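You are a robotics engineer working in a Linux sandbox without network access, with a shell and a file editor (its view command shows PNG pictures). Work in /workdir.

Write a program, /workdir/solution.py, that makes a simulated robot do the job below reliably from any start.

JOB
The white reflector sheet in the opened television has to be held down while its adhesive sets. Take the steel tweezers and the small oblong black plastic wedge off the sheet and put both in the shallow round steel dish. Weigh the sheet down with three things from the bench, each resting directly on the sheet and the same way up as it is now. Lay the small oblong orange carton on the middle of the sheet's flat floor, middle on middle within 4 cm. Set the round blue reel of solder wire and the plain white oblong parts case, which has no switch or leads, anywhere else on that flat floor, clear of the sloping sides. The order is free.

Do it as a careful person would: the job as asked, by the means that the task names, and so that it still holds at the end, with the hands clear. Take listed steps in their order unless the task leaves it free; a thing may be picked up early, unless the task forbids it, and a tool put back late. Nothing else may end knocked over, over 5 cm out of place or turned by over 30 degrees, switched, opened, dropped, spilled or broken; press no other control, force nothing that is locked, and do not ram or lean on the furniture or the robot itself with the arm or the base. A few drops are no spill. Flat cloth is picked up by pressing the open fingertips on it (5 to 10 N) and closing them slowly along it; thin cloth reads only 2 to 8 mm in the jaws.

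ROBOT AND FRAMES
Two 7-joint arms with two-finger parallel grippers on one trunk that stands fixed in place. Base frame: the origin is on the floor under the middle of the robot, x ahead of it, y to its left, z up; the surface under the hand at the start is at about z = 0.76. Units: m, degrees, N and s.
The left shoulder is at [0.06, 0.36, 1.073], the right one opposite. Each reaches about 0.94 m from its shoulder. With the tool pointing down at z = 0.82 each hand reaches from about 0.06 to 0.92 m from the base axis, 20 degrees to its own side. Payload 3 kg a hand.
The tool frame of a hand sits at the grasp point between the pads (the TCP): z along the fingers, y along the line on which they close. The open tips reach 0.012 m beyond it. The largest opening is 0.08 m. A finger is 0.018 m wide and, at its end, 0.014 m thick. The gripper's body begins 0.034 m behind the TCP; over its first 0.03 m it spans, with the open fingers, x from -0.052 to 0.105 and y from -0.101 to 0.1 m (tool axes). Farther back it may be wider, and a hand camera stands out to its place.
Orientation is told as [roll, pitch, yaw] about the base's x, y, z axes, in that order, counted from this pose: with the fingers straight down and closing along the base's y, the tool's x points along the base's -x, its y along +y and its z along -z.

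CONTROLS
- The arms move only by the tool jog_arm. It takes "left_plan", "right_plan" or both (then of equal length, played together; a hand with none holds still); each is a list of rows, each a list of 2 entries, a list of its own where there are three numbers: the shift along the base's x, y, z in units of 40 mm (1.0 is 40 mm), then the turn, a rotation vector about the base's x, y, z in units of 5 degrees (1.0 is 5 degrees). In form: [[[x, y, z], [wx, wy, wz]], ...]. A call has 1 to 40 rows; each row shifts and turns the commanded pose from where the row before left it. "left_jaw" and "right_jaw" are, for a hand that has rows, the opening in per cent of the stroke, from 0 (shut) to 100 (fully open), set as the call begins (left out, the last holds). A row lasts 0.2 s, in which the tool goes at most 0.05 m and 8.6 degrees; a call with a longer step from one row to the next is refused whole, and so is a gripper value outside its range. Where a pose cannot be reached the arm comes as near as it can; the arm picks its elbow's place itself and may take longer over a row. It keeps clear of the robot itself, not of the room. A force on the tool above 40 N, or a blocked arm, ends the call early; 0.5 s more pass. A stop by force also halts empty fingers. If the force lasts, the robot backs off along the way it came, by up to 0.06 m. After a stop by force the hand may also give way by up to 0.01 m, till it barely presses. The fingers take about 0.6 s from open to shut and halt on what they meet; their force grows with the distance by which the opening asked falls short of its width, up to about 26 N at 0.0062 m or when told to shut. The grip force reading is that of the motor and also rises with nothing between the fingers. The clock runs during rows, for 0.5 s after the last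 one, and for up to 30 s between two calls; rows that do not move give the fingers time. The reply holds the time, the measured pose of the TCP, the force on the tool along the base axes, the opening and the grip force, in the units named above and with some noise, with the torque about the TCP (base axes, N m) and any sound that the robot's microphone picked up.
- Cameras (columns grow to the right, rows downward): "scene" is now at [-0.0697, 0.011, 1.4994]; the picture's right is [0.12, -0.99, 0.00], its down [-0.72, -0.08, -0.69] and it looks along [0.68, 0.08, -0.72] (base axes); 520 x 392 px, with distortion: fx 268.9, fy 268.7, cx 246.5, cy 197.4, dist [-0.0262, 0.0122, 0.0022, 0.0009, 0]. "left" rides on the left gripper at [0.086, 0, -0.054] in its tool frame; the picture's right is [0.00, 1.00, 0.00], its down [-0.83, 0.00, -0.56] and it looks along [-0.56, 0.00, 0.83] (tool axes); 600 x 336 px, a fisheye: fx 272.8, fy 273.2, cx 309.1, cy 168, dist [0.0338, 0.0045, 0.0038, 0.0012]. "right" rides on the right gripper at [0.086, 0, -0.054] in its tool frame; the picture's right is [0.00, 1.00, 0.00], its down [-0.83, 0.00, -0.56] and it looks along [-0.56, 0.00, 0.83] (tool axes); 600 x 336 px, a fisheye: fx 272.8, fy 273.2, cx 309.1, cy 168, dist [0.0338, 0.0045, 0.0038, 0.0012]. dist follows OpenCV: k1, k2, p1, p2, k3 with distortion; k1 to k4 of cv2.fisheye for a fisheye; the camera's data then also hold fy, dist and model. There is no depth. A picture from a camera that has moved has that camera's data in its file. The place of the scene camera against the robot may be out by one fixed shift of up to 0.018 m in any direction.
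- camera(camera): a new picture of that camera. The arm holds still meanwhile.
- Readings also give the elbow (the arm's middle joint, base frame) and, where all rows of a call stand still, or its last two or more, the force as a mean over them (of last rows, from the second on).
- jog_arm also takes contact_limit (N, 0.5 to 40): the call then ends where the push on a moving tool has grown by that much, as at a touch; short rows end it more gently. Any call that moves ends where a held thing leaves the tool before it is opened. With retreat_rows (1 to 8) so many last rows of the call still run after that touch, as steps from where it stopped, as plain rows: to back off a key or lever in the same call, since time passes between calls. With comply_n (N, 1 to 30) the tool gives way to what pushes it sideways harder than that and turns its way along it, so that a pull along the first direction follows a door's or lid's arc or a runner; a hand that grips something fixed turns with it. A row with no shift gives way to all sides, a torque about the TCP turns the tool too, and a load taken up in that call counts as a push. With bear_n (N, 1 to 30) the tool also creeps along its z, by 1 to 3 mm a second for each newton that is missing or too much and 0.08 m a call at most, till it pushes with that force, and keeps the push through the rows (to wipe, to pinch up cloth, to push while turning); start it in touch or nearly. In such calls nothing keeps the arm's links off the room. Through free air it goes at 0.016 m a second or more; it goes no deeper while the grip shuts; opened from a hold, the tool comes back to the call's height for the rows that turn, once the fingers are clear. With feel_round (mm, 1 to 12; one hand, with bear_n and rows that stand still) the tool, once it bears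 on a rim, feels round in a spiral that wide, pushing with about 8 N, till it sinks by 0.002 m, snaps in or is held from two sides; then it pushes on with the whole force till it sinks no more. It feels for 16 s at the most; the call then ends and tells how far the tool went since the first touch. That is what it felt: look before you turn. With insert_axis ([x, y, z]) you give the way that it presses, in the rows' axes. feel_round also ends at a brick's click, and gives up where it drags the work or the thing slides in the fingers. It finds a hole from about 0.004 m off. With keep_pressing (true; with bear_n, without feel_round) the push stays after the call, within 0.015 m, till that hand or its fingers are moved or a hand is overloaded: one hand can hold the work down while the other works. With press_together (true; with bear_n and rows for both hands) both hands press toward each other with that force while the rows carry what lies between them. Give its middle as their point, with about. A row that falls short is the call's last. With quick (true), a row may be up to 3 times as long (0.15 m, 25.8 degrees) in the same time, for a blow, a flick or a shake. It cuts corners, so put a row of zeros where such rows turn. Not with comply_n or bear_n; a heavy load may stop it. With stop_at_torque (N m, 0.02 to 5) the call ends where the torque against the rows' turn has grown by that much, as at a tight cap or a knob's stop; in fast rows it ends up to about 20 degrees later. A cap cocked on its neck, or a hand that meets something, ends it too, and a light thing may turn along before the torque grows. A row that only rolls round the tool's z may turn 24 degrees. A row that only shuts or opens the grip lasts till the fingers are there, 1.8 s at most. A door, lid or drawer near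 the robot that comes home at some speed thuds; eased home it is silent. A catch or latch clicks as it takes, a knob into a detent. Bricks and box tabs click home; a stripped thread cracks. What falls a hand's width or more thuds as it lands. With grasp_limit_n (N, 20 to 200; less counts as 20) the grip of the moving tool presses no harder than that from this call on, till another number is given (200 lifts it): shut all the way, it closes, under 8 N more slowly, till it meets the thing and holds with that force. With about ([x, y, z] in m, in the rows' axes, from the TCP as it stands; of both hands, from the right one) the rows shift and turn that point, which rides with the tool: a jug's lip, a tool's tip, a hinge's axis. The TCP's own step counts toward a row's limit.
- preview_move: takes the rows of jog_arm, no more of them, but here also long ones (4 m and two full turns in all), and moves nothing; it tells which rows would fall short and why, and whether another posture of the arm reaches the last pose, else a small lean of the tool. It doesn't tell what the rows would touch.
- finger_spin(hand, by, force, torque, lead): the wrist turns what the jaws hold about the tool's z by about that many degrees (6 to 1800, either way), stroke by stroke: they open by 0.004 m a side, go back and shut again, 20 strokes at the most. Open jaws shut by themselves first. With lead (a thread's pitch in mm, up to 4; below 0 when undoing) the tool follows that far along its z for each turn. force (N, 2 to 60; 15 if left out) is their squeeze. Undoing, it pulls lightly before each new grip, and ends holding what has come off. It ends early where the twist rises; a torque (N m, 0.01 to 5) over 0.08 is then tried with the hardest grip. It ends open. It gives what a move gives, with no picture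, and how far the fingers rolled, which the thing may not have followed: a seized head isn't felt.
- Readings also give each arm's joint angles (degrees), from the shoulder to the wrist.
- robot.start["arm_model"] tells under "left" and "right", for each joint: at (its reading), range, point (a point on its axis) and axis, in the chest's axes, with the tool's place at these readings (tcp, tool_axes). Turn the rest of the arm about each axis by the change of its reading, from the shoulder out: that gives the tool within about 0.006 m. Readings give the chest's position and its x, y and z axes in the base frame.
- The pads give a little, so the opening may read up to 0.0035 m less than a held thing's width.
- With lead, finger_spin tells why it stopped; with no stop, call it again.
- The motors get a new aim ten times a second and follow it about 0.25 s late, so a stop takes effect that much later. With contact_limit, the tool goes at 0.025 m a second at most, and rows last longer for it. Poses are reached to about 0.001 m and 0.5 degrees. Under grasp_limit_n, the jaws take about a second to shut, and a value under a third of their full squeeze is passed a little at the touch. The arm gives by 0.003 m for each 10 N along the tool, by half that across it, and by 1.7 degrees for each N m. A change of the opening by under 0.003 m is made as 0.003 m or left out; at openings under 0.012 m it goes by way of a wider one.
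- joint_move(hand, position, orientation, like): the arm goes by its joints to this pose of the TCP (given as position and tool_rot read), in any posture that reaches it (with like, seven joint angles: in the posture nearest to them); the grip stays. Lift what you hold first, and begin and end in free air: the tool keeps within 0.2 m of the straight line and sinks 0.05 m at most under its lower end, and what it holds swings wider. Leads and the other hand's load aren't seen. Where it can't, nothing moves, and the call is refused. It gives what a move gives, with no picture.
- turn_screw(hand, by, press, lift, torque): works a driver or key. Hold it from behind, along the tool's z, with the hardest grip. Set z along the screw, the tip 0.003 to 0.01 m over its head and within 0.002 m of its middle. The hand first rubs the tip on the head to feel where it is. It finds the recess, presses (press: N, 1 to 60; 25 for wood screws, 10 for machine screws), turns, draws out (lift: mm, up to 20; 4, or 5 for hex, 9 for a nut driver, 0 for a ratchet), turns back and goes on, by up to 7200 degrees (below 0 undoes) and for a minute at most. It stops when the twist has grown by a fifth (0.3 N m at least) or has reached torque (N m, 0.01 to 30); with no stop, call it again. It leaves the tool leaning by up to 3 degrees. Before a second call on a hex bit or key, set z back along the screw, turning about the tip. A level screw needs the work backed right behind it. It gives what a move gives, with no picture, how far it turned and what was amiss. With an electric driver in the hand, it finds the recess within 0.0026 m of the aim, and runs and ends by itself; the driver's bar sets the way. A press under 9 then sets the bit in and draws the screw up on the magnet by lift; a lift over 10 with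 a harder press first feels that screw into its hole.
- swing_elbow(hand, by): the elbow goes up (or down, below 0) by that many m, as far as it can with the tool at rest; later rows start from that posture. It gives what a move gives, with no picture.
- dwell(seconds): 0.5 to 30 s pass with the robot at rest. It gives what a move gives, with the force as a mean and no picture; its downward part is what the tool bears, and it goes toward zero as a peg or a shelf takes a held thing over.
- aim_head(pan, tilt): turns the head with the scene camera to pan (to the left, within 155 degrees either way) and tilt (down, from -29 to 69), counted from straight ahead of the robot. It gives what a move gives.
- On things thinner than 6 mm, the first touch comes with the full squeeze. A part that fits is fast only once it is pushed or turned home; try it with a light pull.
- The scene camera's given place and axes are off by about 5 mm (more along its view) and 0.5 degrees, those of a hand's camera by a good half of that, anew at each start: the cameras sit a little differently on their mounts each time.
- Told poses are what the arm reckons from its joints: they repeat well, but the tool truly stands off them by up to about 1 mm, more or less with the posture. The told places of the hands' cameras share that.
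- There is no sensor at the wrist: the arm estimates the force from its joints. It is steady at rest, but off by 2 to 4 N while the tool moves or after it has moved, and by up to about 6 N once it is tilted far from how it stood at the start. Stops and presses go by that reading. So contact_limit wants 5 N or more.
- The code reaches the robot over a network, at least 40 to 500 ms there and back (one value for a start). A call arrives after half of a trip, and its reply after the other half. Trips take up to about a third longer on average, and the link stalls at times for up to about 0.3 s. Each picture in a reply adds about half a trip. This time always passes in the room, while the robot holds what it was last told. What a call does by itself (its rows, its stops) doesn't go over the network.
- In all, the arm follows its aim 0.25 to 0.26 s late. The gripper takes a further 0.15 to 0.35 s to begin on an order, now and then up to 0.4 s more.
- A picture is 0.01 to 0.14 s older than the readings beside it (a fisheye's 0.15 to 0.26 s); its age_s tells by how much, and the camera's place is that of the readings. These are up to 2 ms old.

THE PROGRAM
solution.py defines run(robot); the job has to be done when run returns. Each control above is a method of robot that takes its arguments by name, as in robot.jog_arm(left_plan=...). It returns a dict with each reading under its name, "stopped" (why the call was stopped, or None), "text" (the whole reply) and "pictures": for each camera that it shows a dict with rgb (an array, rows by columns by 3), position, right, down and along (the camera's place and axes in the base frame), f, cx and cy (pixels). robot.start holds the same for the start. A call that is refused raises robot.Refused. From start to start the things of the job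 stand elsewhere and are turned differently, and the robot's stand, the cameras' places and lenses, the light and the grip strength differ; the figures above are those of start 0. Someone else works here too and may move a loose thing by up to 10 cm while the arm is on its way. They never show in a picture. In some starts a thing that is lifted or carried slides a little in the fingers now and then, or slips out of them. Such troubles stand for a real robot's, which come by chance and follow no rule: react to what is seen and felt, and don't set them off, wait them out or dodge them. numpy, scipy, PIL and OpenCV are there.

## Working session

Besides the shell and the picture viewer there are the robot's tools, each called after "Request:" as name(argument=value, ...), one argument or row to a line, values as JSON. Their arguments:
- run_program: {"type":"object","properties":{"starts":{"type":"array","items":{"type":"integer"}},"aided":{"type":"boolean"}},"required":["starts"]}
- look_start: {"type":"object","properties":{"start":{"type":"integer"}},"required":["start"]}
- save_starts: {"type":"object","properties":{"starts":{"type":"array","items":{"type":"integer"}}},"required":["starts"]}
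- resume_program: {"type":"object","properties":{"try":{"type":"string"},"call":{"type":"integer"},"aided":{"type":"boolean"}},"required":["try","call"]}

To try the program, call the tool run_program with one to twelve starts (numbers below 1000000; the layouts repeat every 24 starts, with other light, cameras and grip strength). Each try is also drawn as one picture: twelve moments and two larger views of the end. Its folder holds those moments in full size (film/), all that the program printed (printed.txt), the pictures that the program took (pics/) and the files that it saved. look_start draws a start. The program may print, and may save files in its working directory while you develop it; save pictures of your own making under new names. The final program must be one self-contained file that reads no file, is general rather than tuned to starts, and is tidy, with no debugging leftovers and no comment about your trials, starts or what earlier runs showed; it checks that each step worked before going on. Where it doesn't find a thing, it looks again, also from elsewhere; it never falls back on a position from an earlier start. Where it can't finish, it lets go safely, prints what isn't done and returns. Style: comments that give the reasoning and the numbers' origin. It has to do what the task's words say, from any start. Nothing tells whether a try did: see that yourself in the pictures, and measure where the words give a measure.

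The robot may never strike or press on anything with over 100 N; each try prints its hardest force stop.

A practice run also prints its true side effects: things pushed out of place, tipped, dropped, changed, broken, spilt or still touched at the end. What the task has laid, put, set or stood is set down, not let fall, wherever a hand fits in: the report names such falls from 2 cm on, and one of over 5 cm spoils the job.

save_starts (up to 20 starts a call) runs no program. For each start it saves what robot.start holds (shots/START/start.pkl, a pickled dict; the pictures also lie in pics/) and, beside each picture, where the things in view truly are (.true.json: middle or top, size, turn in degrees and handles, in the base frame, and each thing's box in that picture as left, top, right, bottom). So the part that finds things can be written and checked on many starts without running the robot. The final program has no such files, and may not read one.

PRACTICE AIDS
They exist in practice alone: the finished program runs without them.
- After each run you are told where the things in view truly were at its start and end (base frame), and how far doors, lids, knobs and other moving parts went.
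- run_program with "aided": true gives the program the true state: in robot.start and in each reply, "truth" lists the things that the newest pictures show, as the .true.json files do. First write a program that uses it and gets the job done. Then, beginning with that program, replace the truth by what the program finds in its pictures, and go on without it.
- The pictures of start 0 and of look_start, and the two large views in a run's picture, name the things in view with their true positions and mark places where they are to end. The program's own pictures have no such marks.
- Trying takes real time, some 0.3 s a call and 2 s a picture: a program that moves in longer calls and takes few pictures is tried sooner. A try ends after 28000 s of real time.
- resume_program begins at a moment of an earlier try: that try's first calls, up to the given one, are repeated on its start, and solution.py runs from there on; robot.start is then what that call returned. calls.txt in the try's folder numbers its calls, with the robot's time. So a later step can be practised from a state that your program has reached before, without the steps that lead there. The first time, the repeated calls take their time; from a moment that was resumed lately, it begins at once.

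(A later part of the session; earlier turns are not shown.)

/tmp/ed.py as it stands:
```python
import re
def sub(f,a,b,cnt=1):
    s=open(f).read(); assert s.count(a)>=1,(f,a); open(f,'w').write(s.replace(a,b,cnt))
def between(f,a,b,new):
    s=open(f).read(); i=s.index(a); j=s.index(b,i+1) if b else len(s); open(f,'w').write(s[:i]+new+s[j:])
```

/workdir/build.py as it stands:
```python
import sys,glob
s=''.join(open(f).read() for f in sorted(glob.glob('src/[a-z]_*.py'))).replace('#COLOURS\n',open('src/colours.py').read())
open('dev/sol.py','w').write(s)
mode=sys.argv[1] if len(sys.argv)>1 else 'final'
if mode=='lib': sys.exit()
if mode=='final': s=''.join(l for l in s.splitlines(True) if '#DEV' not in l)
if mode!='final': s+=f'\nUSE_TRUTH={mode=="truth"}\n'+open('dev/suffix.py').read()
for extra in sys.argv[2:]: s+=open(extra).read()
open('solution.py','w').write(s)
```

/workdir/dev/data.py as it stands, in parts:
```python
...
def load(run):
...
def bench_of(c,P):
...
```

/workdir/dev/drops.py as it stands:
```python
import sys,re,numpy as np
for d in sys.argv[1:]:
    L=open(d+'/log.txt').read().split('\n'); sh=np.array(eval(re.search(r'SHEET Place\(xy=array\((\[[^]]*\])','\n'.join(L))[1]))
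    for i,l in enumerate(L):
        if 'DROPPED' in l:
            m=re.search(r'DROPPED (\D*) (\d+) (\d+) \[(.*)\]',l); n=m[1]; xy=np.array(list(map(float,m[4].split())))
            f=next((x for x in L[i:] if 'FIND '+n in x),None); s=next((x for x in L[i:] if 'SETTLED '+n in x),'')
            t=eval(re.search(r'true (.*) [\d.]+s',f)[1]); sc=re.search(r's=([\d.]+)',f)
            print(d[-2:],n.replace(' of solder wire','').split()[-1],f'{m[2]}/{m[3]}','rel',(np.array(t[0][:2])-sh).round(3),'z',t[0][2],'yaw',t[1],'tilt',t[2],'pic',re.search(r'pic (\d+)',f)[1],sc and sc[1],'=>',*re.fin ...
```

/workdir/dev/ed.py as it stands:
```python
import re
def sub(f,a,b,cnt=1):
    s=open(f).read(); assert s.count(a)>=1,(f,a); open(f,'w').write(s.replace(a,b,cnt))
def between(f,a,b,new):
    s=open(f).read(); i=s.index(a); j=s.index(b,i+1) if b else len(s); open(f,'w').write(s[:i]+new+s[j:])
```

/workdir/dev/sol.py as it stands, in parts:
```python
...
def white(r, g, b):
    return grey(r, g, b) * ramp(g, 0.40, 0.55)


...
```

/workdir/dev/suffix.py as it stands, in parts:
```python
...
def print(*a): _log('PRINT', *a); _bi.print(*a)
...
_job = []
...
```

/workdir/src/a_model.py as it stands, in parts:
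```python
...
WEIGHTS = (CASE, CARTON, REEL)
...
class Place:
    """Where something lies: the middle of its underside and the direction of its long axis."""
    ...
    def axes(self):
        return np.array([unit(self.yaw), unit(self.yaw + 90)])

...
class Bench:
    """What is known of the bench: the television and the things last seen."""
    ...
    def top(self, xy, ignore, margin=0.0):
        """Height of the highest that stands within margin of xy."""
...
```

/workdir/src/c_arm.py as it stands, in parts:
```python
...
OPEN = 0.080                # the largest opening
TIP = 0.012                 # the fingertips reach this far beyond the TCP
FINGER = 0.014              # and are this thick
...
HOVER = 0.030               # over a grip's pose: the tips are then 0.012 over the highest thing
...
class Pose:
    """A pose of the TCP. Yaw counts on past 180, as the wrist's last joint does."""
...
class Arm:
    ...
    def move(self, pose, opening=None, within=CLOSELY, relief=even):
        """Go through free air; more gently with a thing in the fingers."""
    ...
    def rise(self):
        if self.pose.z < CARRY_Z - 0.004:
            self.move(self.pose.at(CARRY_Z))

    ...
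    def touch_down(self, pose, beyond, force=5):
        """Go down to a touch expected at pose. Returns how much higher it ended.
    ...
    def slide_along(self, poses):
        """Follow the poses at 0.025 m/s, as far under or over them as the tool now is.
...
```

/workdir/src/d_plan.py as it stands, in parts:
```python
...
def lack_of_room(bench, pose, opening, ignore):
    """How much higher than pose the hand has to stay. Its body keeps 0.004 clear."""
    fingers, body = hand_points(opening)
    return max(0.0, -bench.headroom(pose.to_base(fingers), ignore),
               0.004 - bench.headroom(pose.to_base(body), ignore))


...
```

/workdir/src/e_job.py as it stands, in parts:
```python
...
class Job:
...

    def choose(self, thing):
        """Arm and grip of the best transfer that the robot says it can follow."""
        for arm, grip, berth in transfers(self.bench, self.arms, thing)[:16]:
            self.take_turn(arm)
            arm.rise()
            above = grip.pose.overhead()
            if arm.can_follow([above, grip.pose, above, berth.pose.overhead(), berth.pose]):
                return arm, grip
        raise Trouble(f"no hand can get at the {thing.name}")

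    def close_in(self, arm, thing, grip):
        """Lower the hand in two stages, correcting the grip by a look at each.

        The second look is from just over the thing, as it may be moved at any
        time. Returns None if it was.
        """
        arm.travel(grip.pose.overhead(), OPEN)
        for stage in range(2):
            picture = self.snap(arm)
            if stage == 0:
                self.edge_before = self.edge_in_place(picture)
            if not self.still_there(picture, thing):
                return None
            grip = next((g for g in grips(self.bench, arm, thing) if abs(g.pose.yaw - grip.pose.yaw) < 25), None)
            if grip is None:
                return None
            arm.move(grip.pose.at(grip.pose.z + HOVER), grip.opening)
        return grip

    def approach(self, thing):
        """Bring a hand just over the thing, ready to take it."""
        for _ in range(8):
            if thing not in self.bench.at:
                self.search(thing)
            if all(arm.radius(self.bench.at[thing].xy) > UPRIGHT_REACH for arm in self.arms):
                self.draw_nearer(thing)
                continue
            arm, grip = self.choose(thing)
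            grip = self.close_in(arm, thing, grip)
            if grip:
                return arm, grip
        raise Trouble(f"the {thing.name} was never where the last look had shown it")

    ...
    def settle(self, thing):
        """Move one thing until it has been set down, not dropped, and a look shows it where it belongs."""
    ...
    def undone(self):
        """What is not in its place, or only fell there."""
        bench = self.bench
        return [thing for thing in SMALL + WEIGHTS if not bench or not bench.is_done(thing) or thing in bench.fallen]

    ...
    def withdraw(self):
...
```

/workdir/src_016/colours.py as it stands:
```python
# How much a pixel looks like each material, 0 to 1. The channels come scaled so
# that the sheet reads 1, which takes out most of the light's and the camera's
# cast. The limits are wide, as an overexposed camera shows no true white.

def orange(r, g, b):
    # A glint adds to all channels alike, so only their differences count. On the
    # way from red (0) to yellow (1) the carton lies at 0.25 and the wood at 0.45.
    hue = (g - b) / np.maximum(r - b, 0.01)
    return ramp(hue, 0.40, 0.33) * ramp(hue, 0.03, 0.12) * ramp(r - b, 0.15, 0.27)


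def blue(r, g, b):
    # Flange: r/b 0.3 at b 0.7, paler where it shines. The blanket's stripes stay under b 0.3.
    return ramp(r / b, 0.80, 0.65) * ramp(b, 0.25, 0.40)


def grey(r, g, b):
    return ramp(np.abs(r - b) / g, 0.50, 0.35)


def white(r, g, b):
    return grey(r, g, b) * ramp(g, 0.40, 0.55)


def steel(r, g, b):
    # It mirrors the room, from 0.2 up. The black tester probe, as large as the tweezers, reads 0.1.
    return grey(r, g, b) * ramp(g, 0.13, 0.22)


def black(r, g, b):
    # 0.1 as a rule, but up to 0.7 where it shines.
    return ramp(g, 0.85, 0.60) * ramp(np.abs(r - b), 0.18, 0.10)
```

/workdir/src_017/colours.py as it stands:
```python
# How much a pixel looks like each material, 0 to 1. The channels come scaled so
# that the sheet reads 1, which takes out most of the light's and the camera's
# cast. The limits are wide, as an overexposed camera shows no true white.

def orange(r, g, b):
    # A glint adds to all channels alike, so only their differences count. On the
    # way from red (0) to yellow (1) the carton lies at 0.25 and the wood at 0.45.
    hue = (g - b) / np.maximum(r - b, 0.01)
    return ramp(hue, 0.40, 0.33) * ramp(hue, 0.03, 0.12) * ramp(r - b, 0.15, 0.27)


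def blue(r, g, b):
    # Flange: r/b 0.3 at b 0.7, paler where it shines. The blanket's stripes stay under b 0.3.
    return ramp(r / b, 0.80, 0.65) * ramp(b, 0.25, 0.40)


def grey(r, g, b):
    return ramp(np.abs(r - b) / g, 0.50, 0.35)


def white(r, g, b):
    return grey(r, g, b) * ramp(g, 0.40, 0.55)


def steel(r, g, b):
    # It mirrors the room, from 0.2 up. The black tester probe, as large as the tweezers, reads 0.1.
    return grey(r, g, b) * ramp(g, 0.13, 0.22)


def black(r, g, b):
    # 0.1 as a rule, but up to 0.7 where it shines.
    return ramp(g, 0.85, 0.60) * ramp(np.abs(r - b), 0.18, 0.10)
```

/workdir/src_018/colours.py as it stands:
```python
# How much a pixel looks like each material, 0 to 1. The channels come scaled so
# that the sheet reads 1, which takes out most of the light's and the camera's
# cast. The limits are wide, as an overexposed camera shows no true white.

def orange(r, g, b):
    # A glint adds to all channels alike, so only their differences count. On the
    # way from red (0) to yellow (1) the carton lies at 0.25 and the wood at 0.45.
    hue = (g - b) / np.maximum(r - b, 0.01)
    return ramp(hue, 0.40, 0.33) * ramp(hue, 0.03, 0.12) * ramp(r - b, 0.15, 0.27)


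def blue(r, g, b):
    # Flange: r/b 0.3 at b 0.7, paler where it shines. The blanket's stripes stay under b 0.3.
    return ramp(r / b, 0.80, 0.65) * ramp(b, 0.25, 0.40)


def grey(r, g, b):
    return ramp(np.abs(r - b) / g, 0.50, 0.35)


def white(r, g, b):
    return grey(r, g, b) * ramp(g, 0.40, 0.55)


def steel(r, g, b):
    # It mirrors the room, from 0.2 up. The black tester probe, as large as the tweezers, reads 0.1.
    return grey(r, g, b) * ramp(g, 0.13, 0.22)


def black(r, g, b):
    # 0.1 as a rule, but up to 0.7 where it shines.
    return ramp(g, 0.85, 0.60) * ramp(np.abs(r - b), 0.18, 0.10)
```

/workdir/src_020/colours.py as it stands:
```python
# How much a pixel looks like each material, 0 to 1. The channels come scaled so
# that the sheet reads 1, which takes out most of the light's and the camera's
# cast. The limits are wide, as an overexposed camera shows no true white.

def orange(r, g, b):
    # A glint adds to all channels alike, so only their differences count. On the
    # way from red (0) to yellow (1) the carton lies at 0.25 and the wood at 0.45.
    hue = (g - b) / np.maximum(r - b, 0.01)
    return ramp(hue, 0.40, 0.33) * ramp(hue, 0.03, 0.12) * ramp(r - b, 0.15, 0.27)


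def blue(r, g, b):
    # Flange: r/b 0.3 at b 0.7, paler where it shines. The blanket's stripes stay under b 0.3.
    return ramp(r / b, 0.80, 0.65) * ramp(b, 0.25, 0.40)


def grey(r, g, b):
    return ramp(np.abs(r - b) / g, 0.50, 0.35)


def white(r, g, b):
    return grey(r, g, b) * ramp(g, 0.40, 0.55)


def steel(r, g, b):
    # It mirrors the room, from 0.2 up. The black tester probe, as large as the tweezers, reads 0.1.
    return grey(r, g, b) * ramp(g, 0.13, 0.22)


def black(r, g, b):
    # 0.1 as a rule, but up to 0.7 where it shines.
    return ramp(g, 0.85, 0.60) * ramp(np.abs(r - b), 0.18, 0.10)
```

Request:
run_program(
  starts=[49,51,53,54,62,63],
  aided=true,
)

```text
start 49: the program ran to its end; ended at 261 s after 130 calls; force stops 0; side effects: none; picture: runs/021_start49/film.png
truly, at the start (base frame, m): steel tweezers middle [0.389, 0.242, 0.773], turned -4.0 degrees; steel screw dish middle [0.454, -0.153, 0.774], turned -90.0 degrees; black plastic wedge middle [0.398, 0.13, 0.777], turned -90.0 degrees; orange carton middle [0.716, 0.336, 0.775], turned -51.0 degrees; backlight pan of the television top [0.395, 0.35, 0.773], turned -90.0 degrees; white parts case middle [0.272, -0.138, 0.777], turned -48.0 degrees; reel of solder wire middle [0.39, -0.262, 0.773], turned -88.0 degrees; red probe of the LED tester middle [0.55, -0.123, 0.766], turned -98.0 degrees; black probe of the LED tester middle [0.58, -0.123, 0.766], turned -98.0 degrees; black lead of the LED tester middle [0.591, 0.329, 0.764]; red lead of the LED tester middle [0.581, 0.344, 0.764]; heart pattern blanket middle [0.585, 0.243, 0.761], its own corners [[0.21, 0.733, 0.761], [0.21, -0.215, 0.761], [0.96, -0.215, 0.761], [0.96, 0.582, 0.761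]], 100% lying open; white reflector sheet middle [0.401, 0.349, 0.782], its own corners [[0.201, 0.698, 0.809], [0.201, 0.002, 0.809], [0.602, 0.002, 0.808], [0.602, 0.698, 0.808]], 100% lying open; opened television middle [0.4, 0.348, 0.788], turned -90.0 degrees; black stand foot of the television middle [0.664, 0.479, 0.768], turned -164.0 degrees; sprung leg of the steel tweezers middle [0.388, 0.242, 0.776], turned to 3.4 degrees (shut 0.0, open 4.0)
truly, at the end (base frame, m): steel tweezers middle [0.46, -0.178, 0.781], turned -88.0 degrees; steel screw dish middle [0.454, -0.154, 0.774], turned -90.0 degrees; black plastic wedge middle [0.443, -0.155, 0.77], turned 89.0 degrees; orange carton middle [0.716, 0.336, 0.775], turned -51.0 degrees; backlight pan of the television top [0.395, 0.35, 0.773], turned -90.0 degrees; white parts case middle [0.272, -0.138, 0.777], turned -48.0 degrees; reel of solder wire middle [0.39, -0.262, 0.773], turned -88.0 degrees; red lead of the multimeter middle [0.389, 0.739, 0.758]; black lead of the multimeter middle [0.349, 0.738, 0.746]; white diffuser plate middle [0.585, -0.545, 0.761], turned 0.0 degrees; white reflector sheet middle [0.401, 0.35, 0.782], its own corners [[0.201, 0.698, 0.809], [0.201, 0.002, 0.808], [0.602, 0.003, 0.809], [0.602, 0.699, 0.808]], 100% lying open; LED strip tester middle [0.682, 0.683, 0.78], turned -92.0 degrees; opened television middle [0.4, 0.348, 0.788], turned -90.0 degrees; black stand foot of the television middle [0.664, 0.479, 0.768], turned -164.0 degrees; red lead of the LED tester middle [0.581, 0.344, 0.764]
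truly, parts that move: sprung leg of the steel tweezers turns from 0 (shut) to 4 (open) degrees: 3.4 at the start, 3.4 to 3.6 on the way, 3.4 at the end; red rocker switch of the LED tester turns from -12 (shut) to 12 (open) degrees: -12 at the start, -12 to -12 on the way, -12 at the end; top drawer of the chest slides from 0 (shut) to 380 (open) mm: 0 at the start, 0 to 0 on the way, 0 at the end
Note: the black wedge slipped out of the fingers.
Note: the steel tweezers slipped out of the fingers.
Not done, or not seen in its place: white parts case, orange carton, reel of solder wire.

start 51: the program ran to its end; ended at 249 s after 130 calls; force stops 0; side effects: none; picture: runs/021_start51/film.png
truly, at the start (base frame, m): steel tweezers middle [0.389, -0.108, 0.773], turned -4.0 degrees; steel screw dish middle [0.677, -0.509, 0.774], turned 80.0 degrees; black plastic wedge middle [0.397, -0.22, 0.777], turned -87.0 degrees; orange carton middle [0.92, -0.193, 0.775], turned -144.0 degrees; backlight pan of the television top [0.395, 0.0, 0.773], turned -90.0 degrees; white parts case middle [0.316, -0.527, 0.777], turned -83.0 degrees; reel of solder wire middle [0.527, -0.608, 0.773], turned -39.0 degrees; white reflector sheet middle [0.401, -0.001, 0.782], its own corners [[0.201, 0.348, 0.809], [0.201, -0.348, 0.809], [0.602, -0.348, 0.808], [0.602, 0.348, 0.808]], 100% lying open; opened television middle [0.4, -0.002, 0.788], turned -90.0 degrees; sprung leg of the steel tweezers middle [0.388, -0.108, 0.776], turned to 3.4 degrees (shut 0.0, open 4.0); red lead of the LED tester middle [0.581, -0.006, 0.764]; heart pattern blanket middle [0.585, -0.107, 0.761], its own corners [[0.21, 0.383, 0.761], [0.21, -0.565, 0.761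], [0.96, -0.565, 0.761], [0.96, 0.232, 0.761]], 100% lying open; black lead of the LED tester middle [0.591, -0.021, 0.764]; red probe of the LED tester middle [0.55, -0.472, 0.766], turned -98.0 degrees; black stand foot of the television middle [0.664, 0.129, 0.768], turned -164.0 degrees; black probe of the LED tester middle [0.58, -0.472, 0.766], turned -98.0 degrees
truly, at the end (base frame, m): steel tweezers middle [0.672, -0.487, 0.781], turned 93.0 degrees; steel screw dish middle [0.677, -0.508, 0.774], turned 81.0 degrees; black plastic wedge middle [0.689, -0.506, 0.771], turned -90.0 degrees; orange carton middle [0.92, -0.193, 0.775], turned -144.0 degrees; backlight pan of the television top [0.395, 0.0, 0.773], turned -90.0 degrees; white parts case middle [0.316, -0.527, 0.777], turned -83.0 degrees; reel of solder wire middle [0.527, -0.608, 0.773], turned -39.0 degrees; red probe of the LED tester middle [0.55, -0.472, 0.766], turned -98.0 degrees; black probe of the LED tester middle [0.58, -0.472, 0.766], turned -98.0 degrees; range dial of the multimeter middle [0.691, 0.53, 0.809], turned to -0.0 degrees (shut -180.0, open 180.0); red probe of the multimeter middle [0.372, 0.404, 0.764], turned 0.0 degrees; grey stand base cover middle [0.485, 0.606, 0.68], turned -90.0 degrees; red lead of the multimeter middle [0.389, 0.389, 0.758]; television speaker middle [0.409, 0.696, 0.689], turned -63.0 degrees; yellow wire cap middle [0.636, 0.484, 0.763], turned -90.0 degrees; sprung leg of the steel tweezers middle [0.672, -0.488, 0.784], turned to 3.4 degrees (shut 0.0, open 4.0)
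truly, parts that move: sprung leg of the steel tweezers turns from 0 (shut) to 4 (open) degrees: 3.4 at the start, 3.2 to 3.6 on the way, 3.4 at the end; range dial of the multimeter turns from -180 (shut) to 180 (open) degrees: -0 at the start, -0 to -0 on the way, -0 at the end; red rocker switch of the LED tester turns from -12 (shut) to 12 (open) degrees: -12 at the start, -12 to -12 on the way, -12 at the end
Note: the black wedge slipped out of the fingers.
Note: the steel tweezers slipped out of the fingers.
Not done, or not seen in its place: white parts case, orange carton, reel of solder wire.

start 53: the program ran to its end; ended at 462 s after 212 calls; force stops 0; side effects: none; picture: runs/021_start53/film.png
truly, at the start (base frame, m): steel tweezers middle [0.389, 0.142, 0.773], turned -4.0 degrees; steel screw dish middle [0.463, -0.217, 0.774], turned 175.0 degrees; black plastic wedge middle [0.398, 0.03, 0.777], turned -91.0 degrees; orange carton middle [0.8, -0.08, 0.775], turned 10.0 degrees; backlight pan of the television top [0.395, 0.25, 0.773], turned -90.0 degrees; white parts case middle [0.31, -0.174, 0.777], turned -174.0 degrees; reel of solder wire middle [0.497, -0.399, 0.773], turned 38.0 degrees; heart pattern blanket middle [0.585, 0.143, 0.761], its own corners [[0.21, 0.633, 0.761], [0.21, -0.315, 0.761], [0.96, -0.315, 0.761], [0.96, 0.482, 0.761]], 100% lying open; black lead of the LED tester middle [0.591, 0.229, 0.764]; sprung leg of the steel tweezers middle [0.388, 0.142, 0.776], turned to 3.4 degrees (shut 0.0, open 4.0); red lead of the LED tester middle [0.581, 0.244, 0.764]; red probe of the LED tester middle [0.55, -0.223, 0.766], turned -98.0 degrees; white reflector sheet middle [0.401, 0.249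, 0.782], its own corners [[0.201, 0.598, 0.809], [0.201, -0.098, 0.809], [0.602, -0.098, 0.808], [0.602, 0.598, 0.808]], 100% lying open; black probe of the LED tester middle [0.58, -0.223, 0.766], turned -98.0 degrees; opened television middle [0.4, 0.248, 0.788], turned -90.0 degrees; black stand foot of the television middle [0.664, 0.379, 0.768], turned -164.0 degrees
truly, at the end (base frame, m): steel tweezers middle [0.456, -0.033, 0.774], turned -13.0 degrees; steel screw dish middle [0.463, -0.217, 0.774], turned 175.0 degrees; black plastic wedge middle [0.453, -0.212, 0.77], turned -99.0 degrees; orange carton middle [0.8, -0.08, 0.775], turned 10.0 degrees; backlight pan of the television top [0.395, 0.25, 0.773], turned -90.0 degrees; white parts case middle [0.31, -0.174, 0.777], turned -174.0 degrees; reel of solder wire middle [0.497, -0.399, 0.773], turned 38.0 degrees; red lead of the multimeter middle [0.389, 0.639, 0.758]; black lead of the multimeter middle [0.349, 0.638, 0.746]; white diffuser plate middle [0.585, -0.645, 0.761], turned 0.0 degrees; LED strip tester middle [0.682, 0.583, 0.78], turned -92.0 degrees; range dial of the multimeter middle [0.691, 0.78, 0.809], turned to -0.0 degrees (shut -180.0, open 180.0)
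truly, parts that move: sprung leg of the steel tweezers turns from 0 (shut) to 4 (open) degrees: 3.4 at the start, 3.2 to 3.4 on the way, 3.4 at the end; range dial of the multimeter turns from -180 (shut) to 180 (open) degrees: -0 at the start, -0 to -0 on the way, -0 at the end; red rocker switch of the LED tester turns from -12 (shut) to 12 (open) degrees: -12 at the start, -12 to -12 on the way, -12 at the end; top drawer of the chest slides from 0 (shut) to 380 (open) mm: 0 at the start, 0 to 0 on the way, 0 at the end
Note: the black wedge slipped out of the fingers.
Note: the steel tweezers slipped out of the fingers.
Note: the fingers did not shut on the steel tweezers.
Note: the fingers did not shut on the steel tweezers.
Note: the fingers met something on their way down to the steel tweezers.
Note: the fingers did not shut on the steel tweezers.
Not done, or not seen in its place: steel tweezers, white parts case, orange carton, reel of solder wire.

start 54: the program ran to its end; ended at 268 s after 148 calls; force stops 0; side effects: tweezers was dropped, not set down; steel tweezers was let fall 6 cm into its place; picture: runs/021_start54/film.png
truly, at the start (base frame, m): steel tweezers middle [0.389, 0.192, 0.773], turned -4.0 degrees; steel screw dish middle [0.448, -0.177, 0.774], turned 38.0 degrees; black plastic wedge middle [0.398, 0.08, 0.777], turned -90.0 degrees; orange carton middle [0.74, -0.01, 0.775], turned 131.0 degrees; backlight pan of the television top [0.395, 0.3, 0.773], turned -90.0 degrees; white parts case middle [0.273, -0.252, 0.777], turned 160.0 degrees; reel of solder wire middle [0.412, -0.301, 0.773], turned -83.0 degrees; heart pattern blanket middle [0.585, 0.193, 0.761], its own corners [[0.21,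 0.683, 0.761], [0.21, -0.265, 0.761], [0.96, -0.265, 0.761], [0.96, 0.532, 0.761]], 100% lying open; black lead of the LED tester middle [0.591, 0.279, 0.764]; red lead of the LED tester middle [0.581, 0.294, 0.764]; sprung leg of the steel tweezers middle [0.388, 0.192, 0.776], turned to 3.4 degrees (shut 0.0, open 4.0); white reflector sheet middle [0.401, 0.299, 0.782], its own corners [[0.201, 0.648, 0.809], [0.201, -0.048, 0.809], [0.602, -0.048, 0.808], [0.602, 0.648, 0.808]], 100% lying open; opened television middle [0.4, 0.298, 0.788], turned -90.0 degrees; red probe of the LED tester middle [0.55, -0.173, 0.766], turned -98.0 degrees; black probe of the LED tester middle [0.58, -0.173, 0.766], turned -98.0 degrees; black stand foot of the television middle [0.664, 0.429, 0.768], turned -164.0 degrees
truly, at the end (base frame, m): steel tweezers middle [0.438, 0.013, 0.774], turned -1.0 degrees; steel screw dish middle [0.448, -0.177, 0.774], turned 38.0 degrees; black plastic wedge middle [0.458, -0.176, 0.77], turned -90.0 degrees; orange carton middle [0.74, -0.01, 0.775], turned 131.0 degrees; backlight pan of the television top [0.395, 0.299, 0.773], turned -90.0 degrees; white parts case middle [0.273, -0.252, 0.777], turned 160.0 degrees; reel of solder wire middle [0.412, -0.301, 0.773], turned -83.0 degrees; red lead of the multimeter middle [0.389, 0.689, 0.758]; black lead of the multimeter middle [0.349, 0.688, 0.746]; white diffuser plate middle [0.585, -0.595, 0.761], turned 0.0 degrees; LED strip tester middle [0.682, 0.633, 0.78], turned -92.0 degrees; range dial of the multimeter middle [0.691, 0.83, 0.809], turned to -0.0 degrees (shut -180.0, open 180.0); black stand foot of the television middle [0.664, 0.429, 0.768], turned -164.0 degrees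; white reflector sheet middle [0.402, 0.299, 0.782], its own corners [[0.2, 0.647, 0.809], [0.203, -0.049, 0.808], [0.604, -0.047, 0.81], [0.601, 0.649, 0.808]], 100% lying open; opened television middle [0.4, 0.298, 0.788], turned -90.0 degrees
truly, parts that move: sprung leg of the steel tweezers turns from 0 (shut) to 4 (open) degrees: 3.4 at the start, 3.4 to 3.4 on the way, 3.4 at the end; red rocker switch of the LED tester turns from -12 (shut) to 12 (open) degrees: -12 at the start, -12 to -12 on the way, -12 at the end; range dial of the multimeter turns from -180 (shut) to 180 (open) degrees: -0 at the start, -0 to -0 on the way, -0 at the end; top drawer of the chest slides from 0 (shut) to 380 (open) mm: 0 at the start, 0 to 0 on the way, 0 at the end
Note: the black wedge slipped out of the fingers.
Note: the steel tweezers slipped out of the fingers.
Note: the fingers met something on their way down to the steel tweezers.
Note: the fingers met something on their way down to the steel tweezers.
Note: the fingers met something on their way down to the steel tweezers.
Note: the fingers met something on their way down to the steel tweezers.
Not done, or not seen in its place: steel tweezers, white parts case, orange carton, reel of solder wire.

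start 62: the program ran to its end; ended at 261 s after 141 calls; force stops 1, the hardest at 40 N; side effects: none; picture: runs/021_start62/film.png
truly, at the start (base frame, m): steel tweezers middle [0.389, 0.192, 0.773], turned -4.0 degrees; steel screw dish middle [0.419, -0.147, 0.774], turned 114.0 degrees; black plastic wedge middle [0.398, 0.08, 0.777], turned -91.0 degrees; orange carton middle [0.724, 0.169, 0.775], turned -35.0 degrees; backlight pan of the television top [0.395, 0.3, 0.773], turned -90.0 degrees; white parts case middle [0.243, -0.23, 0.777], turned 107.0 degrees; reel of solder wire middle [0.439, -0.33, 0.773], turned -71.0 degrees; heart pattern blanket middle [0.585, 0.193, 0.761], its own corners [[0.21, 0.683, 0.761], [0.21, -0.265, 0.761], [0.96, -0.265, 0.761], [0.96, 0.532, 0.761]], 100% lying open; black lead of the LED tester middle [0.591, 0.279, 0.764]; red lead of the LED tester middle [0.581, 0.294, 0.764]; white reflector sheet middle [0.401, 0.299, 0.782], its own corners [[0.201, 0.648, 0.809], [0.201, -0.048, 0.809], [0.602, -0.048, 0.808], [0.602, 0.648, 0.808]], 100% lying open; opened television middle [0.4, 0.298, 0.788], turned -90.0 degrees; sprung leg of the steel tweezers middle [0.388, 0.192, 0.776], turned to 3.4 degrees (shut 0.0, open 4.0); black probe of the LED tester middle [0.58, -0.173, 0.766], turned -98.0 degrees; red probe of the LED tester middle [0.55, -0.173, 0.766], turned -98.0 degrees; black stand foot of the television middle [0.664, 0.429, 0.768], turned -164.0 degrees
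truly, at the end (base frame, m): steel tweezers middle [0.425, -0.171, 0.781], turned -88.0 degrees; steel screw dish middle [0.42, -0.148, 0.774], turned 114.0 degrees; black plastic wedge middle [0.407, -0.152, 0.77], turned 80.0 degrees; orange carton middle [0.724, 0.169, 0.775], turned -35.0 degrees; backlight pan of the television top [0.393, 0.304, 0.773], turned -90.0 degrees; white parts case middle [0.243, -0.23, 0.777], turned 107.0 degrees; reel of solder wire middle [0.439, -0.33, 0.773], turned -71.0 degrees; red lead of the multimeter middle [0.389, 0.689, 0.758]; black lead of the multimeter middle [0.349, 0.688, 0.746]; white diffuser plate middle [0.585, -0.595, 0.761], turned 0.0 degrees; LED strip tester middle [0.682, 0.633, 0.78], turned -92.0 degrees; red rocker switch of the LED tester middle [0.704, 0.597, 0.779], turned to -12.0 degrees (shut -12.0, open 12.0); yellow wire cap middle [0.636, 0.784, 0.763], turned -90.0 degrees; range dial of the multimeter middle [0.691, 0.83, 0.809], turned to -0.0 degrees (shut -180.0, open 180.0); black stand foot of the television middle [0.664, 0.429, 0.768], turned -164.0 degrees; white reflector sheet middle [0.4, 0.304, 0.782], its own corners [[0.201, 0.653, 0.809], [0.198, -0.042, 0.808], [0.598, -0.044, 0.809], [0.602, 0.651, 0.808]], 98% lying open
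truly, parts that move: sprung leg of the steel tweezers turns from 0 (shut) to 4 (open) degrees: 3.4 at the start, 3.4 to 3.6 on the way, 3.4 at the end; red rocker switch of the LED tester turns from -12 (shut) to 12 (open) degrees: -12 at the start, -12 to -12 on the way, -12 at the end; range dial of the multimeter turns from -180 (shut) to 180 (open) degrees: -0 at the start, -0 to -0 on the way, -0 at the end; top drawer of the chest slides from 0 (shut) to 380 (open) mm: 0 at the start, 0 to 0 on the way, 0 at the end
Note: the black wedge slipped out of the fingers.
Note: the right arm was stopped: stopped in row 3 (right hand): the force on the tool passed its limit at 40 N (the readings are from after the stop); the commanded pose is now the measured one.
Note: the fingers met something on their way down to the black wedge.
Note: the steel tweezers slipped out of the fingers.
Not done, or not seen in its place: white parts case, orange carton, reel of solder wire.

start 63: the program ran to its end; ended at 245 s after 130 calls; force stops 0; side effects: none; picture: runs/021_start63/film.png
truly, at the start (base frame, m): steel tweezers middle [0.439, 0.242, 0.773], turned -4.0 degrees; steel screw dish middle [0.496, -0.192, 0.774], turned -169.0 degrees; black plastic wedge middle [0.448, 0.13, 0.777], turned -91.0 degrees; orange carton middle [0.848, 0.071, 0.775], turned -31.0 degrees; backlight pan of the television top [0.445, 0.35, 0.773], turned -90.0 degrees; white parts case middle [0.279, -0.159, 0.777], turned 79.0 degrees; reel of solder wire middle [0.447, -0.304, 0.773], turned -23.0 degrees; sprung leg of the steel tweezers middle [0.438, 0.242, 0.776], turned to 3.4 degrees (shut 0.0, open 4.0); heart pattern blanket middle [0.635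, 0.243, 0.761], its own corners [[0.26, 0.733, 0.761], [0.26, -0.215, 0.761], [1.01, -0.215, 0.761], [1.01, 0.582, 0.761]], 100% lying open; white reflector sheet middle [0.451, 0.349, 0.782], its own corners [[0.251, 0.698, 0.809], [0.251, 0.002, 0.809], [0.652, 0.002, 0.808], [0.652, 0.698, 0.808]], 100% lying open; opened television middle [0.45, 0.348, 0.788], turned -90.0 degrees; black lead of the LED tester middle [0.641, 0.329, 0.764]; red lead of the LED tester middle [0.631, 0.344, 0.764]; red probe of the LED tester middle [0.6, -0.123, 0.766], turned -98.0 degrees; black probe of the LED tester middle [0.63, -0.123, 0.766], turned -98.0 degrees; black stand foot of the television middle [0.714, 0.479, 0.768], turned -164.0 degrees
truly, at the end (base frame, m): steel tweezers middle [0.5, -0.214, 0.781], turned -88.0 degrees; steel screw dish middle [0.496, -0.191, 0.774], turned -170.0 degrees; black plastic wedge middle [0.485, -0.19, 0.77], turned -90.0 degrees; orange carton middle [0.848, 0.071, 0.775], turned -31.0 degrees; backlight pan of the television top [0.445, 0.35, 0.773], turned -90.0 degrees; white parts case middle [0.282, -0.158, 0.777], turned 79.0 degrees; reel of solder wire middle [0.447, -0.304, 0.773], turned -23.0 degrees; red lead of the multimeter middle [0.439, 0.739, 0.758]; black lead of the multimeter middle [0.399, 0.738, 0.746]; white diffuser plate middle [0.635, -0.545, 0.761], turned 0.0 degrees; white reflector sheet middle [0.451, 0.349, 0.782], its own corners [[0.251, 0.698, 0.809], [0.251, 0.002, 0.809], [0.652, 0.002, 0.808], [0.652, 0.698, 0.808]], 100% lying open; opened television middle [0.45, 0.348, 0.788], turned -90.0 degrees; LED strip tester middle [0.732, 0.683, 0.78], turned -92.0 degrees; black stand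 foot of the television middle [0.714, 0.479, 0.768], turned -164.0 degrees
truly, parts that move: sprung leg of the steel tweezers turns from 0 (shut) to 4 (open) degrees: 3.4 at the start, 3.3 to 3.6 on the way, 3.4 at the end; red rocker switch of the LED tester turns from -12 (shut) to 12 (open) degrees: -12 at the start, -12 to -12 on the way, -12 at the end; top drawer of the chest slides from 0 (shut) to 380 (open) mm: 0 at the start, 0 to 0 on the way, 0 at the end; second drawer of the chest slides from 0 (shut) to 380 (open) mm: 0 at the start, 0 to 0 on the way, 0 at the end
Note: the black wedge slipped out of the fingers.
Note: the steel tweezers slipped out of the fingers.
Not done, or not seen in its place: white parts case, orange carton, reel of solder wire.
```

```bash
cd /workdir && python3 build.py log; python3 dev/drops.py runs/021*; for s in 53 54; do echo == $s; grep SHEET runs/021_start$s/log.txt | cut -c1-120; awk '/DROPPED steel/{f=1} f' runs/021_start$s/log.txt | grep -e "FIND\|limit\|jaw': 0\|PRINT" | sed 's/ q \[[^]]*\] //; s/FIND steel tweezers//' | cut -c1-150 | head -22; done; echo == 62;  grep SHEET runs/021_start62/log.txt | cut -c1-120; awk '/DROPPED black/{f=1} /SETTLED/{f=0} f' runs/021_start62/log.txt | sed 's/ q \[[^]]*\] //' | grep -v "jog [a-z]* 2 {}" | cut -c1-150 | sed -n 8,42p
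```

```text
49 wedge 5/12 rel [ 0.038 -0.384] z 0.766 yaw 92.0 tilt 180 pic 9 0.83 => True 93 180
49 tweezers 5/17 rel [ 0.024 -0.258] z 0.774 yaw -33.0 tilt 1 pic 17 0.75 => True 116 13
51 wedge 3/16 rel [ 0.071 -0.288] z 0.779 yaw -88.0 tilt 104 pic 9 0.43 => True 106 90
51 tweezers 6/19 rel [ 0.089 -0.235] z 0.778 yaw 30.0 tilt 5 pic 18 0.67 => True 87 13
53 wedge 4/11 rel [ 0.034 -0.336] z 0.808 yaw -100.0 tilt 40 pic 9 None => True 249 0
53 tweezers 10/17 rel [ 0.066 -0.28 ] z 0.775 yaw -14.0 tilt 2 pic 34 0.42 => False 159 2
54 wedge 2/11 rel [ 0.015 -0.277] z 0.777 yaw -88.0 tilt 2 pic 9 0.66 => True 92 0
54 tweezers 8/16 rel [ 0.039 -0.286] z 0.774 yaw -2.0 tilt 3 pic 17 None => False 126 2
62 wedge 7/10 rel [-0.002 -0.376] z 0.766 yaw 88.0 tilt 180 pic 9 0.66 => True 99 180
62 tweezers 8/18 rel [ 0.022 -0.27 ] z 0.773 yaw -14.0 tilt 1 pic 20 0.78 => True 111 13
63 wedge 8/13 rel [ 0.039 -0.444] z 0.766 yaw -90.0 tilt 0 pic 9 0.65 => True 85 0
63 tweezers 5/18 rel [ 0.01  -0.258] z 0.774 yaw -33.0 tilt 1 pic 17 0.73 => True 111 13
== 53
  13.5    -> SHEET Place(xy=array([0.397424, 0.245888]), yaw=89.7504, z=0.761, lean=array([0., 0.]), score=0.71549707651
 332.1 PRINT Note: the steel tweezers slipped out of the fingers.
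 345.5  pic 34 r 0.2 [ 0.466  -0.0334] 349 s=0.42 err=[3.  0.6] true ([0.463, -0.034, 0.775], -14.0, 2) 15.0s
 365.4  pic 35 r 0.2 [ 0.4661 -0.0345] 348 s=0.72 err=[ 3.1 -0.5] true ([0.463, -0.034, 0.775], -14.0, 2) 1.8s
 380.4  pic 36 r 0.13 [ 0.4646 -0.0347] 345 s=0.70 lean=1 z=0.776 err=[ 1.5 -0.6] true ([0.463, -0.034, 0.775], -14.0, 2) 1.1s
 385.2  pic 37 r 0.13 [ 0.4647 -0.0345] 345 s=0.71 lean=2 z=0.776 err=[ 1.6 -0.5] true ([0.463, -0.034, 0.775], -14.0, 2) 1.1s
 390.0   jog left 6 {'contact_limit': 10} [0.4611, -0.0326, 0.7932] [0.3, -1.7, -14.7] F [-0.7, -0.5, 1.6] w 0.0202 
 392.3   jog left 8 {'contact_limit': 7} [0.4618, -0.0327, 0.7921] [0.0, -1.9, -14.7] F [-1.1, 2.3, 2.8] w 0.0199stopped in row 7 (left hand): the for
 394.3   jog left 5 {'left_jaw': 0.0} [0.4608, -0.0326, 0.791] [0.0, -1.9, -14.7] F [0.0, 0.7, 0.4] w 0.0 
 396.5 PRINT Note: the fingers did not shut on the steel tweezers.
 402.5  pic 38 r 0.13 [ 0.4611 -0.035 ] 347 s=0.67 err=[ 1. -1.] true ([0.46, -0.034, 0.775], -13.0, 2) 1.1s
 406.6  pic 39 r 0.13 [ 0.462  -0.0352] 347 s=0.74 lean=1 z=0.776 err=[ 1.9 -1.2] true ([0.46, -0.034, 0.775], -13.0, 2) 0.9s
 411.2   jog left 6 {'contact_limit': 10} [0.4574, -0.0346, 0.7935] [-0.1, -0.7, -13.4] F [0.2, 0.8, 5.0] w 0.0198 
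 413.2   jog left 8 {'contact_limit': 7} [0.4575, -0.0341, 0.793] [-0.4, -0.9, -13.4] F [0.2, 1.3, 4.6] w 0.0198stopped in row 6 (left hand): the forc
 415.5   jog left 5 {'left_jaw': 0.0} [0.4575, -0.0343, 0.7927] [0.1, -0.8, -13.4] F [1.4, -0.8, 1.1] w 0.0 
 417.6 PRINT Note: the fingers did not shut on the steel tweezers.
 423.7  pic 40 r 0.13 [ 0.4602 -0.0351] 347 s=0.75 err=[ 2.2 -1.1] true ([0.458, -0.034, 0.774], -12.0, 2) 0.8s
 427.6  pic 41 r 0.13 [ 0.4599 -0.0351] 347 s=0.75 err=[ 1.9 -1.1] true ([0.458, -0.034, 0.774], -12.0, 2) 0.8s
 432.0   jog left 6 {'contact_limit': 10} [0.456, -0.0344, 0.7928] [0.4, -0.7, -12.4] F [-0.7, 2.3, 3.5] w 0.0194 
 433.9   jog left 8 {'contact_limit': 7} [0.4564, -0.0344, 0.793] [0.4, -0.7, -12.4] F [-0.3, 1.5, 3.6] w 0.0195stopped in row 5 (left hand): the forc
 433.9 PRINT Note: the fingers met something on their way down to the steel tweezers.
 439.9  pic 42 r 0.13 [ 0.4593 -0.0325] 347 s=0.77 err=[ 1.3 -0.5] true ([0.458, -0.032, 0.774], -12.0, 1) 1.0s
 444.4  pic 43 r 0.13 [ 0.4598 -0.0323] 347 s=0.78 err=[ 1.8 -0.3] true ([0.458, -0.032, 0.774], -12.0, 1) 0.9s
== 54
  12.3    -> SHEET Place(xy=array([0.396536, 0.2988  ]), yaw=89.8528, z=0.761, lean=array([0., 0.]), score=0.71647280454
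 165.2 PRINT Note: the steel tweezers slipped out of the fingers.
 177.3  pic 17 r 0.2 none true ([0.436, 0.013, 0.774], -2.0, 3) 17.3s
 199.0  pic 18 r 0.2 [0.4342 0.0126] -1 s=0.75 err=[-1.8 -0.4] true ([0.436, 0.013, 0.774], -2.0, 3) 1.5s
 211.0  pic 19 r 0.13 [0.4365 0.0117] -2 s=0.76 err=[ 0.5 -1.3] true ([0.436, 0.013, 0.774], -2.0, 3) 1.0s
 215.0  pic 20 r 0.13 [0.4375 0.0121] -2 s=0.78 err=[ 1.5 -0.9] true ([0.436, 0.013, 0.774], -2.0, 3) 0.9s
 219.3   jog left 6 {'contact_limit': 10} [0.4334, 0.013, 0.7949] [-0.2, 0.1, -1.8] F [0.9, -0.1, 1.5] w 0.0202stopped in row 6 (left hand): the force
 219.3 PRINT Note: the fingers met something on their way down to the steel tweezers.
 224.5  pic 21 r 0.13 [0.435  0.0124] -1 s=0.75 err=[-1.  -0.6] true ([0.436, 0.013, 0.775], -1.0, 3) 1.0s
 228.6  pic 22 r 0.13 [0.4372 0.0121] -1 s=0.79 err=[ 1.2 -0.9] true ([0.436, 0.013, 0.775], -1.0, 3) 0.9s
 232.6   jog left 6 {'contact_limit': 10} [0.4336, 0.0117, 0.7946] [-0.2, -0.1, -1.4] F [-0.1, 1.6, 8.2] w 0.0198 
 234.4   jog left 11 {'contact_limit': 7} [0.4336, 0.0118, 0.7951] [-0.1, -0.3, -1.3] F [-0.8, 1.0, 2.8] w 0.02stopped in row 5 (left hand): the force
 234.4 PRINT Note: the fingers met something on their way down to the steel tweezers.
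 239.7  pic 23 r 0.13 [0.4368 0.0127] -1 s=0.77 err=[ 0.8 -0.3] true ([0.436, 0.013, 0.774], -1.0, 3) 1.4s
 243.6  pic 24 r 0.13 [0.4368 0.0128] -1 s=0.78 err=[ 0.8 -0.2] true ([0.436, 0.013, 0.774], -1.0, 2) 1.1s
 248.1   jog left 6 {'contact_limit': 10} [0.4327, 0.012, 0.7954] [-0.2, 0.0, -1.1] F [1.1, 0.2, 2.1] w 0.0195stopped in row 6 (left hand): the force 
 248.1 PRINT Note: the fingers met something on their way down to the steel tweezers.
 253.6  pic 25 r 0.13 [0.4371 0.0124] -1 s=0.78 err=[ 0.1 -0.6] true ([0.437, 0.013, 0.774], -1.0, 2) 1.3s
 257.9  pic 26 r 0.13 [0.4374 0.0127] -2 s=0.80 err=[ 0.4 -0.3] true ([0.437, 0.013, 0.774], -1.0, 2) 1.0s
 262.3   jog left 6 {'contact_limit': 10} [0.4333, 0.0134, 0.7942] [0.1, -0.1, -1.7] F [0.2, -0.4, 0.4] w 0.0198stopped in row 6 (left hand): the forc
 262.3 PRINT Note: the fingers met something on their way down to the steel tweezers.
 267.8 PRINT Not done, or not seen in its place: steel tweezers, white parts case, orange carton, reel of solder wire.
== 62
  12.7    -> SHEET Place(xy=array([0.397936, 0.300976]), yaw=90.20479999999999, z=0.761, lean=array([0., 0.]), score=0.7
  89.9 FIND black wedge pic 9 r 0.2 [ 0.3953 -0.0781] 84 s=0.66 err=[-0.7 -3.1] true ([0.396, -0.075, 0.766], 88.0, 180) 0.4s
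  89.9 APPROACH black wedge
  94.8   jog right 13 {'right_jaw': 100.0} [0.3959, -0.0789, 0.8604] [0.0, -0.2, 84.3] F [-0.6, 0.8, -0.8] w 0.0797 
  96.0 EDGE 0.194
  96.0 FIND black wedge pic 10 r 0.13 [ 0.3951 -0.0787] 80 s=0.71 err=[-0.9 -3.7] true ([0.396, -0.075, 0.766], 88.0, 180) 0.3s
  98.3   jog right 3 {'right_jaw': 37.5} [0.3956, -0.0794, 0.81] [0.2, 0.3, 80.1] F [-0.1, -0.7, 0.1] w 0.04stopped in row 3 (right hand): the force o
  98.3 PRINT Note: the right arm was stopped: stopped in row 3 (right hand): the force on the tool passed its limit at 40 N (the readings are from aft
  99.7   jog right 3 {} [0.3948, -0.0788, 0.8603] [0.2, 0.2, 80.1] F [0.1, 0.1, 0.4] w 0.04 
  99.7 APPROACH black wedge
 102.1   jog right 2 {'right_jaw': 100.0} [0.3951, -0.0784, 0.8604] [0.3, -0.2, 79.6] F [-0.6, -0.1, -0.3] w 0.08 
 103.3 EDGE 0.193
 103.3 FIND black wedge pic 11 r 0.13 [ 0.3973 -0.0781] 93 s=0.66 err=[ 1.3 -3.1] true ([0.396, -0.075, 0.766], 88.0, 180) 0.3s
 105.4   jog right 3 {'right_jaw': 37.5} [0.3967, -0.0777, 0.8048] [-0.1, 0.1, 92.6] F [-0.5, -0.7, -0.1] w 0.0301 
 106.6 FIND black wedge pic 12 r 0.13 [ 0.3966 -0.0701] 89 s=0.93 err=[0.6 4.9] true ([0.396, -0.075, 0.766], 88.0, 180) 0.6s
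 108.8   jog right 2 {'right_jaw': 37.5} [0.3959, -0.0724, 0.8059] [0.3, 0.2, 88.9] F [-1.3, -9.5, 6.8] w 0.0301 
 108.8    -> right Grip(pose=Pose(xy=array([ 0.39659811, -0.07008604]), z=np.float64(0.7742), yaw=88.5625, lean=array([0., 0.])), opening=0.03, turn=0
 108.8 PICK right black wedge 
 110.2   jog right 7 {'contact_limit': 10} [0.3962, -0.0712, 0.803] [0.5, -0.1, 88.9] F [-0.3, -0.8, -0.4] w 0.0301stopped in row 3 (right hand): the 
 110.2 PRINT Note: the fingers met something on their way down to the black wedge.
 111.6   jog right 3 {} [0.3964, -0.0694, 0.8595] [-0.1, -0.1, 88.4] F [-0.5, -0.2, -0.4] w 0.0301 
 111.6 APPROACH black wedge
 114.0   jog right 2 {'right_jaw': 100.0} [0.3962, -0.0681, 0.8597] [-0.4, -0.1, 88.0] F [-0.9, 0.4, 0.7] w 0.08 
 115.2 EDGE 0.234
 115.2 FIND black wedge pic 13 r 0.13 [ 0.395  -0.0784] 81 s=0.73 err=[-1.  -3.4] true ([0.396, -0.075, 0.766], 88.0, 180) 0.3s
 117.3   jog right 3 {'right_jaw': 25.0} [0.3955, -0.0774, 0.8037] [-0.4, 0.1, 80.6] F [-1.1, 1.1, 0.0] w 0.0202 
 118.5 FIND black wedge pic 14 r 0.13 [ 0.3971 -0.0734] 86 s=0.92 err=[1.1 1.6] true ([0.396, -0.075, 0.766], 88.0, 180) 0.6s
 120.6   jog right 2 {'right_jaw': 25.0} [0.3972, -0.0715, 0.8039] [-0.4, 0.1, 85.5] F [-1.1, 0.6, -0.9] w 0.0202 
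 120.6    -> right Grip(pose=Pose(xy=array([ 0.3971307 , -0.07340207]), z=np.float64(0.7742), yaw=86.0125, lean=array([0., 0.])), opening=0.02, turn=0
 120.6 PICK right black wedge 
 122.6   jog right 6 {'contact_limit': 10} [0.398, -0.0713, 0.7811] [-0.3, 0.0, 85.3] F [1.5, -0.4, 2.4] w 0.0198 
 124.3   jog right 8 {'contact_limit': 7} [0.3985, -0.0716, 0.7793] [-0.2, 0.0, 85.3] F [3.1, 0.3, 0.5] w 0.0195stopped in row 5 (right hand): the for
 126.5   jog right 5 {'right_jaw': 0.0} [0.3973, -0.0715, 0.7798] [-0.3, -0.1, 85.8] F [-1.5, 0.9, 0.9] w 0.0086 
 128.1   jog right 4 {} [0.3969, -0.0721, 0.8601] [-0.6, 0.0, 85.6] F [0.2, 0.3, -0.7] w 0.0086 
 128.1 PUT right black wedge 
 128.1 CARRY right black wedge  
```

```bash
cd /workdir && cat > /tmp/e.py <<'EOF'
import sys; sys.path.insert(0,'dev')
from ed import *
M,V,A,P,J=('src/%s.py'%n for n in ('a_model','b_vision','c_arm','d_plan','e_job'))
sub(J,'''            arm.move(grip.pose.at(grip.pose.z + HOVER), grip.opening)
''','''            # This move is not made by feel, so the tips stay over all that the open fingers could span.
            clear = float(self.bench.top(grip.pose.xy, [thing], OPEN / 2 + 0.03)) + TIP + 0.006
            arm.move(grip.pose.at(max(grip.pose.z + HOVER, clear)), grip.opening)
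''')
sub(J,'''    def choose(self''','''    def draw_clear(self, arm, thing, grip):
        """Slide a flat thing 0.03 away from a wall that leaves one finger no room, with that finger on it."""
        place = self.bench.at[thing]
        away = min(place.axes[1] * [[1], [-1]], key=lambda way: self.bench.top(place.xy + 0.03 * way, [thing]))
        press = Pose(grip.pose.xy + FINGER / 2 * away, place.z + thing.height + TIP, grip.pose.yaw)
        arm.move(press.at(arm.pose.z), 0.0)
        if arm.touch_down(press, thing.height) < 0.004:
            arm.slide_along([press, replace(press, xy=press.xy + 0.03 * away)])
            place.xy = place.xy + 0.015 * away      # it may have followed all the way or not at all
        arm.rise()

    def choose(self''')
sub(J,'''            if grip:
                return arm, grip
''','''            if grip is None:
                continue
            if thing in WEIGHTS or lack_of_room(self.bench, grip.pose, grip.opening, [thing]) < thing.height:
                return arm, grip
            self.draw_clear(arm, thing, grip)
''')
EOF
python3 /tmp/e.py; cat > dev/mkresume.py <<'EOF'
# mkresume.py 021_start54 pic THING -> dev/x_resume.py ; prints the call number of that picture
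from data import *
run,pic,name=sys.argv[1],int(sys.argv[2]),sys.argv[3]
P,C=load('runs/'+run); c=[c for c in C if c['pic']==pic][0]; b=bench_of(c,P); q=P[pic]
T=pickle.load(open(f'runs/{run}/finds.pkl','rb'))['pics'][pic]['time']
print('call',next(l.split()[0] for l in open(f'runs/{run}/calls.txt') if float(l.split()[1])>=T-.06))
am=pickle.load(open('shots/15/start.pkl','rb'))['arm_model']
at=', '.join(f'{n}: Place(np.array({p.xy.round(4).tolist()}), {p.yaw:.1f}, {p.z})' for n in ('WEDGE','TWEEZERS','CARTON','REEL','CASE','DISH') for t,p in b.at.items() if t is globals()[n])
open('dev/x_resume.py','w').write(f'''
def _run(robot):
    robot.start.setdefault('arm_model', {{s: dict(point=[p]) for s, p in {[(s,list(map(float,am[s]['point'][0]))) for s in ('left','right')]}}})
    job = Job(robot); _job.append(job); b = job.bench = Bench(Place(np.array({b.sheet.xy.tolist()}), {b.sheet.yaw}))
    b.at = {{{at}}}; b.fallen[{name}] = b.at[{name}].xy; job.bare_way = True; job.view_way_again = lambda t: None
    arm = min(job.arms, key=lambda a: a.pose.z); arm.white = np.array({q.white.tolist()}); arm.offset = np.array({(q.axes@(q.position-q.data['position'])).tolist()})
    job.settle({name}); job.withdraw(); print([t.name for t in job.undone()])
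''')
EOF
python3 build.py lib; python3 dev/mkresume.py 021_start54 19 TWEEZERS; python3 build.py log dev/x_resume.py
```

```text
call 109
```

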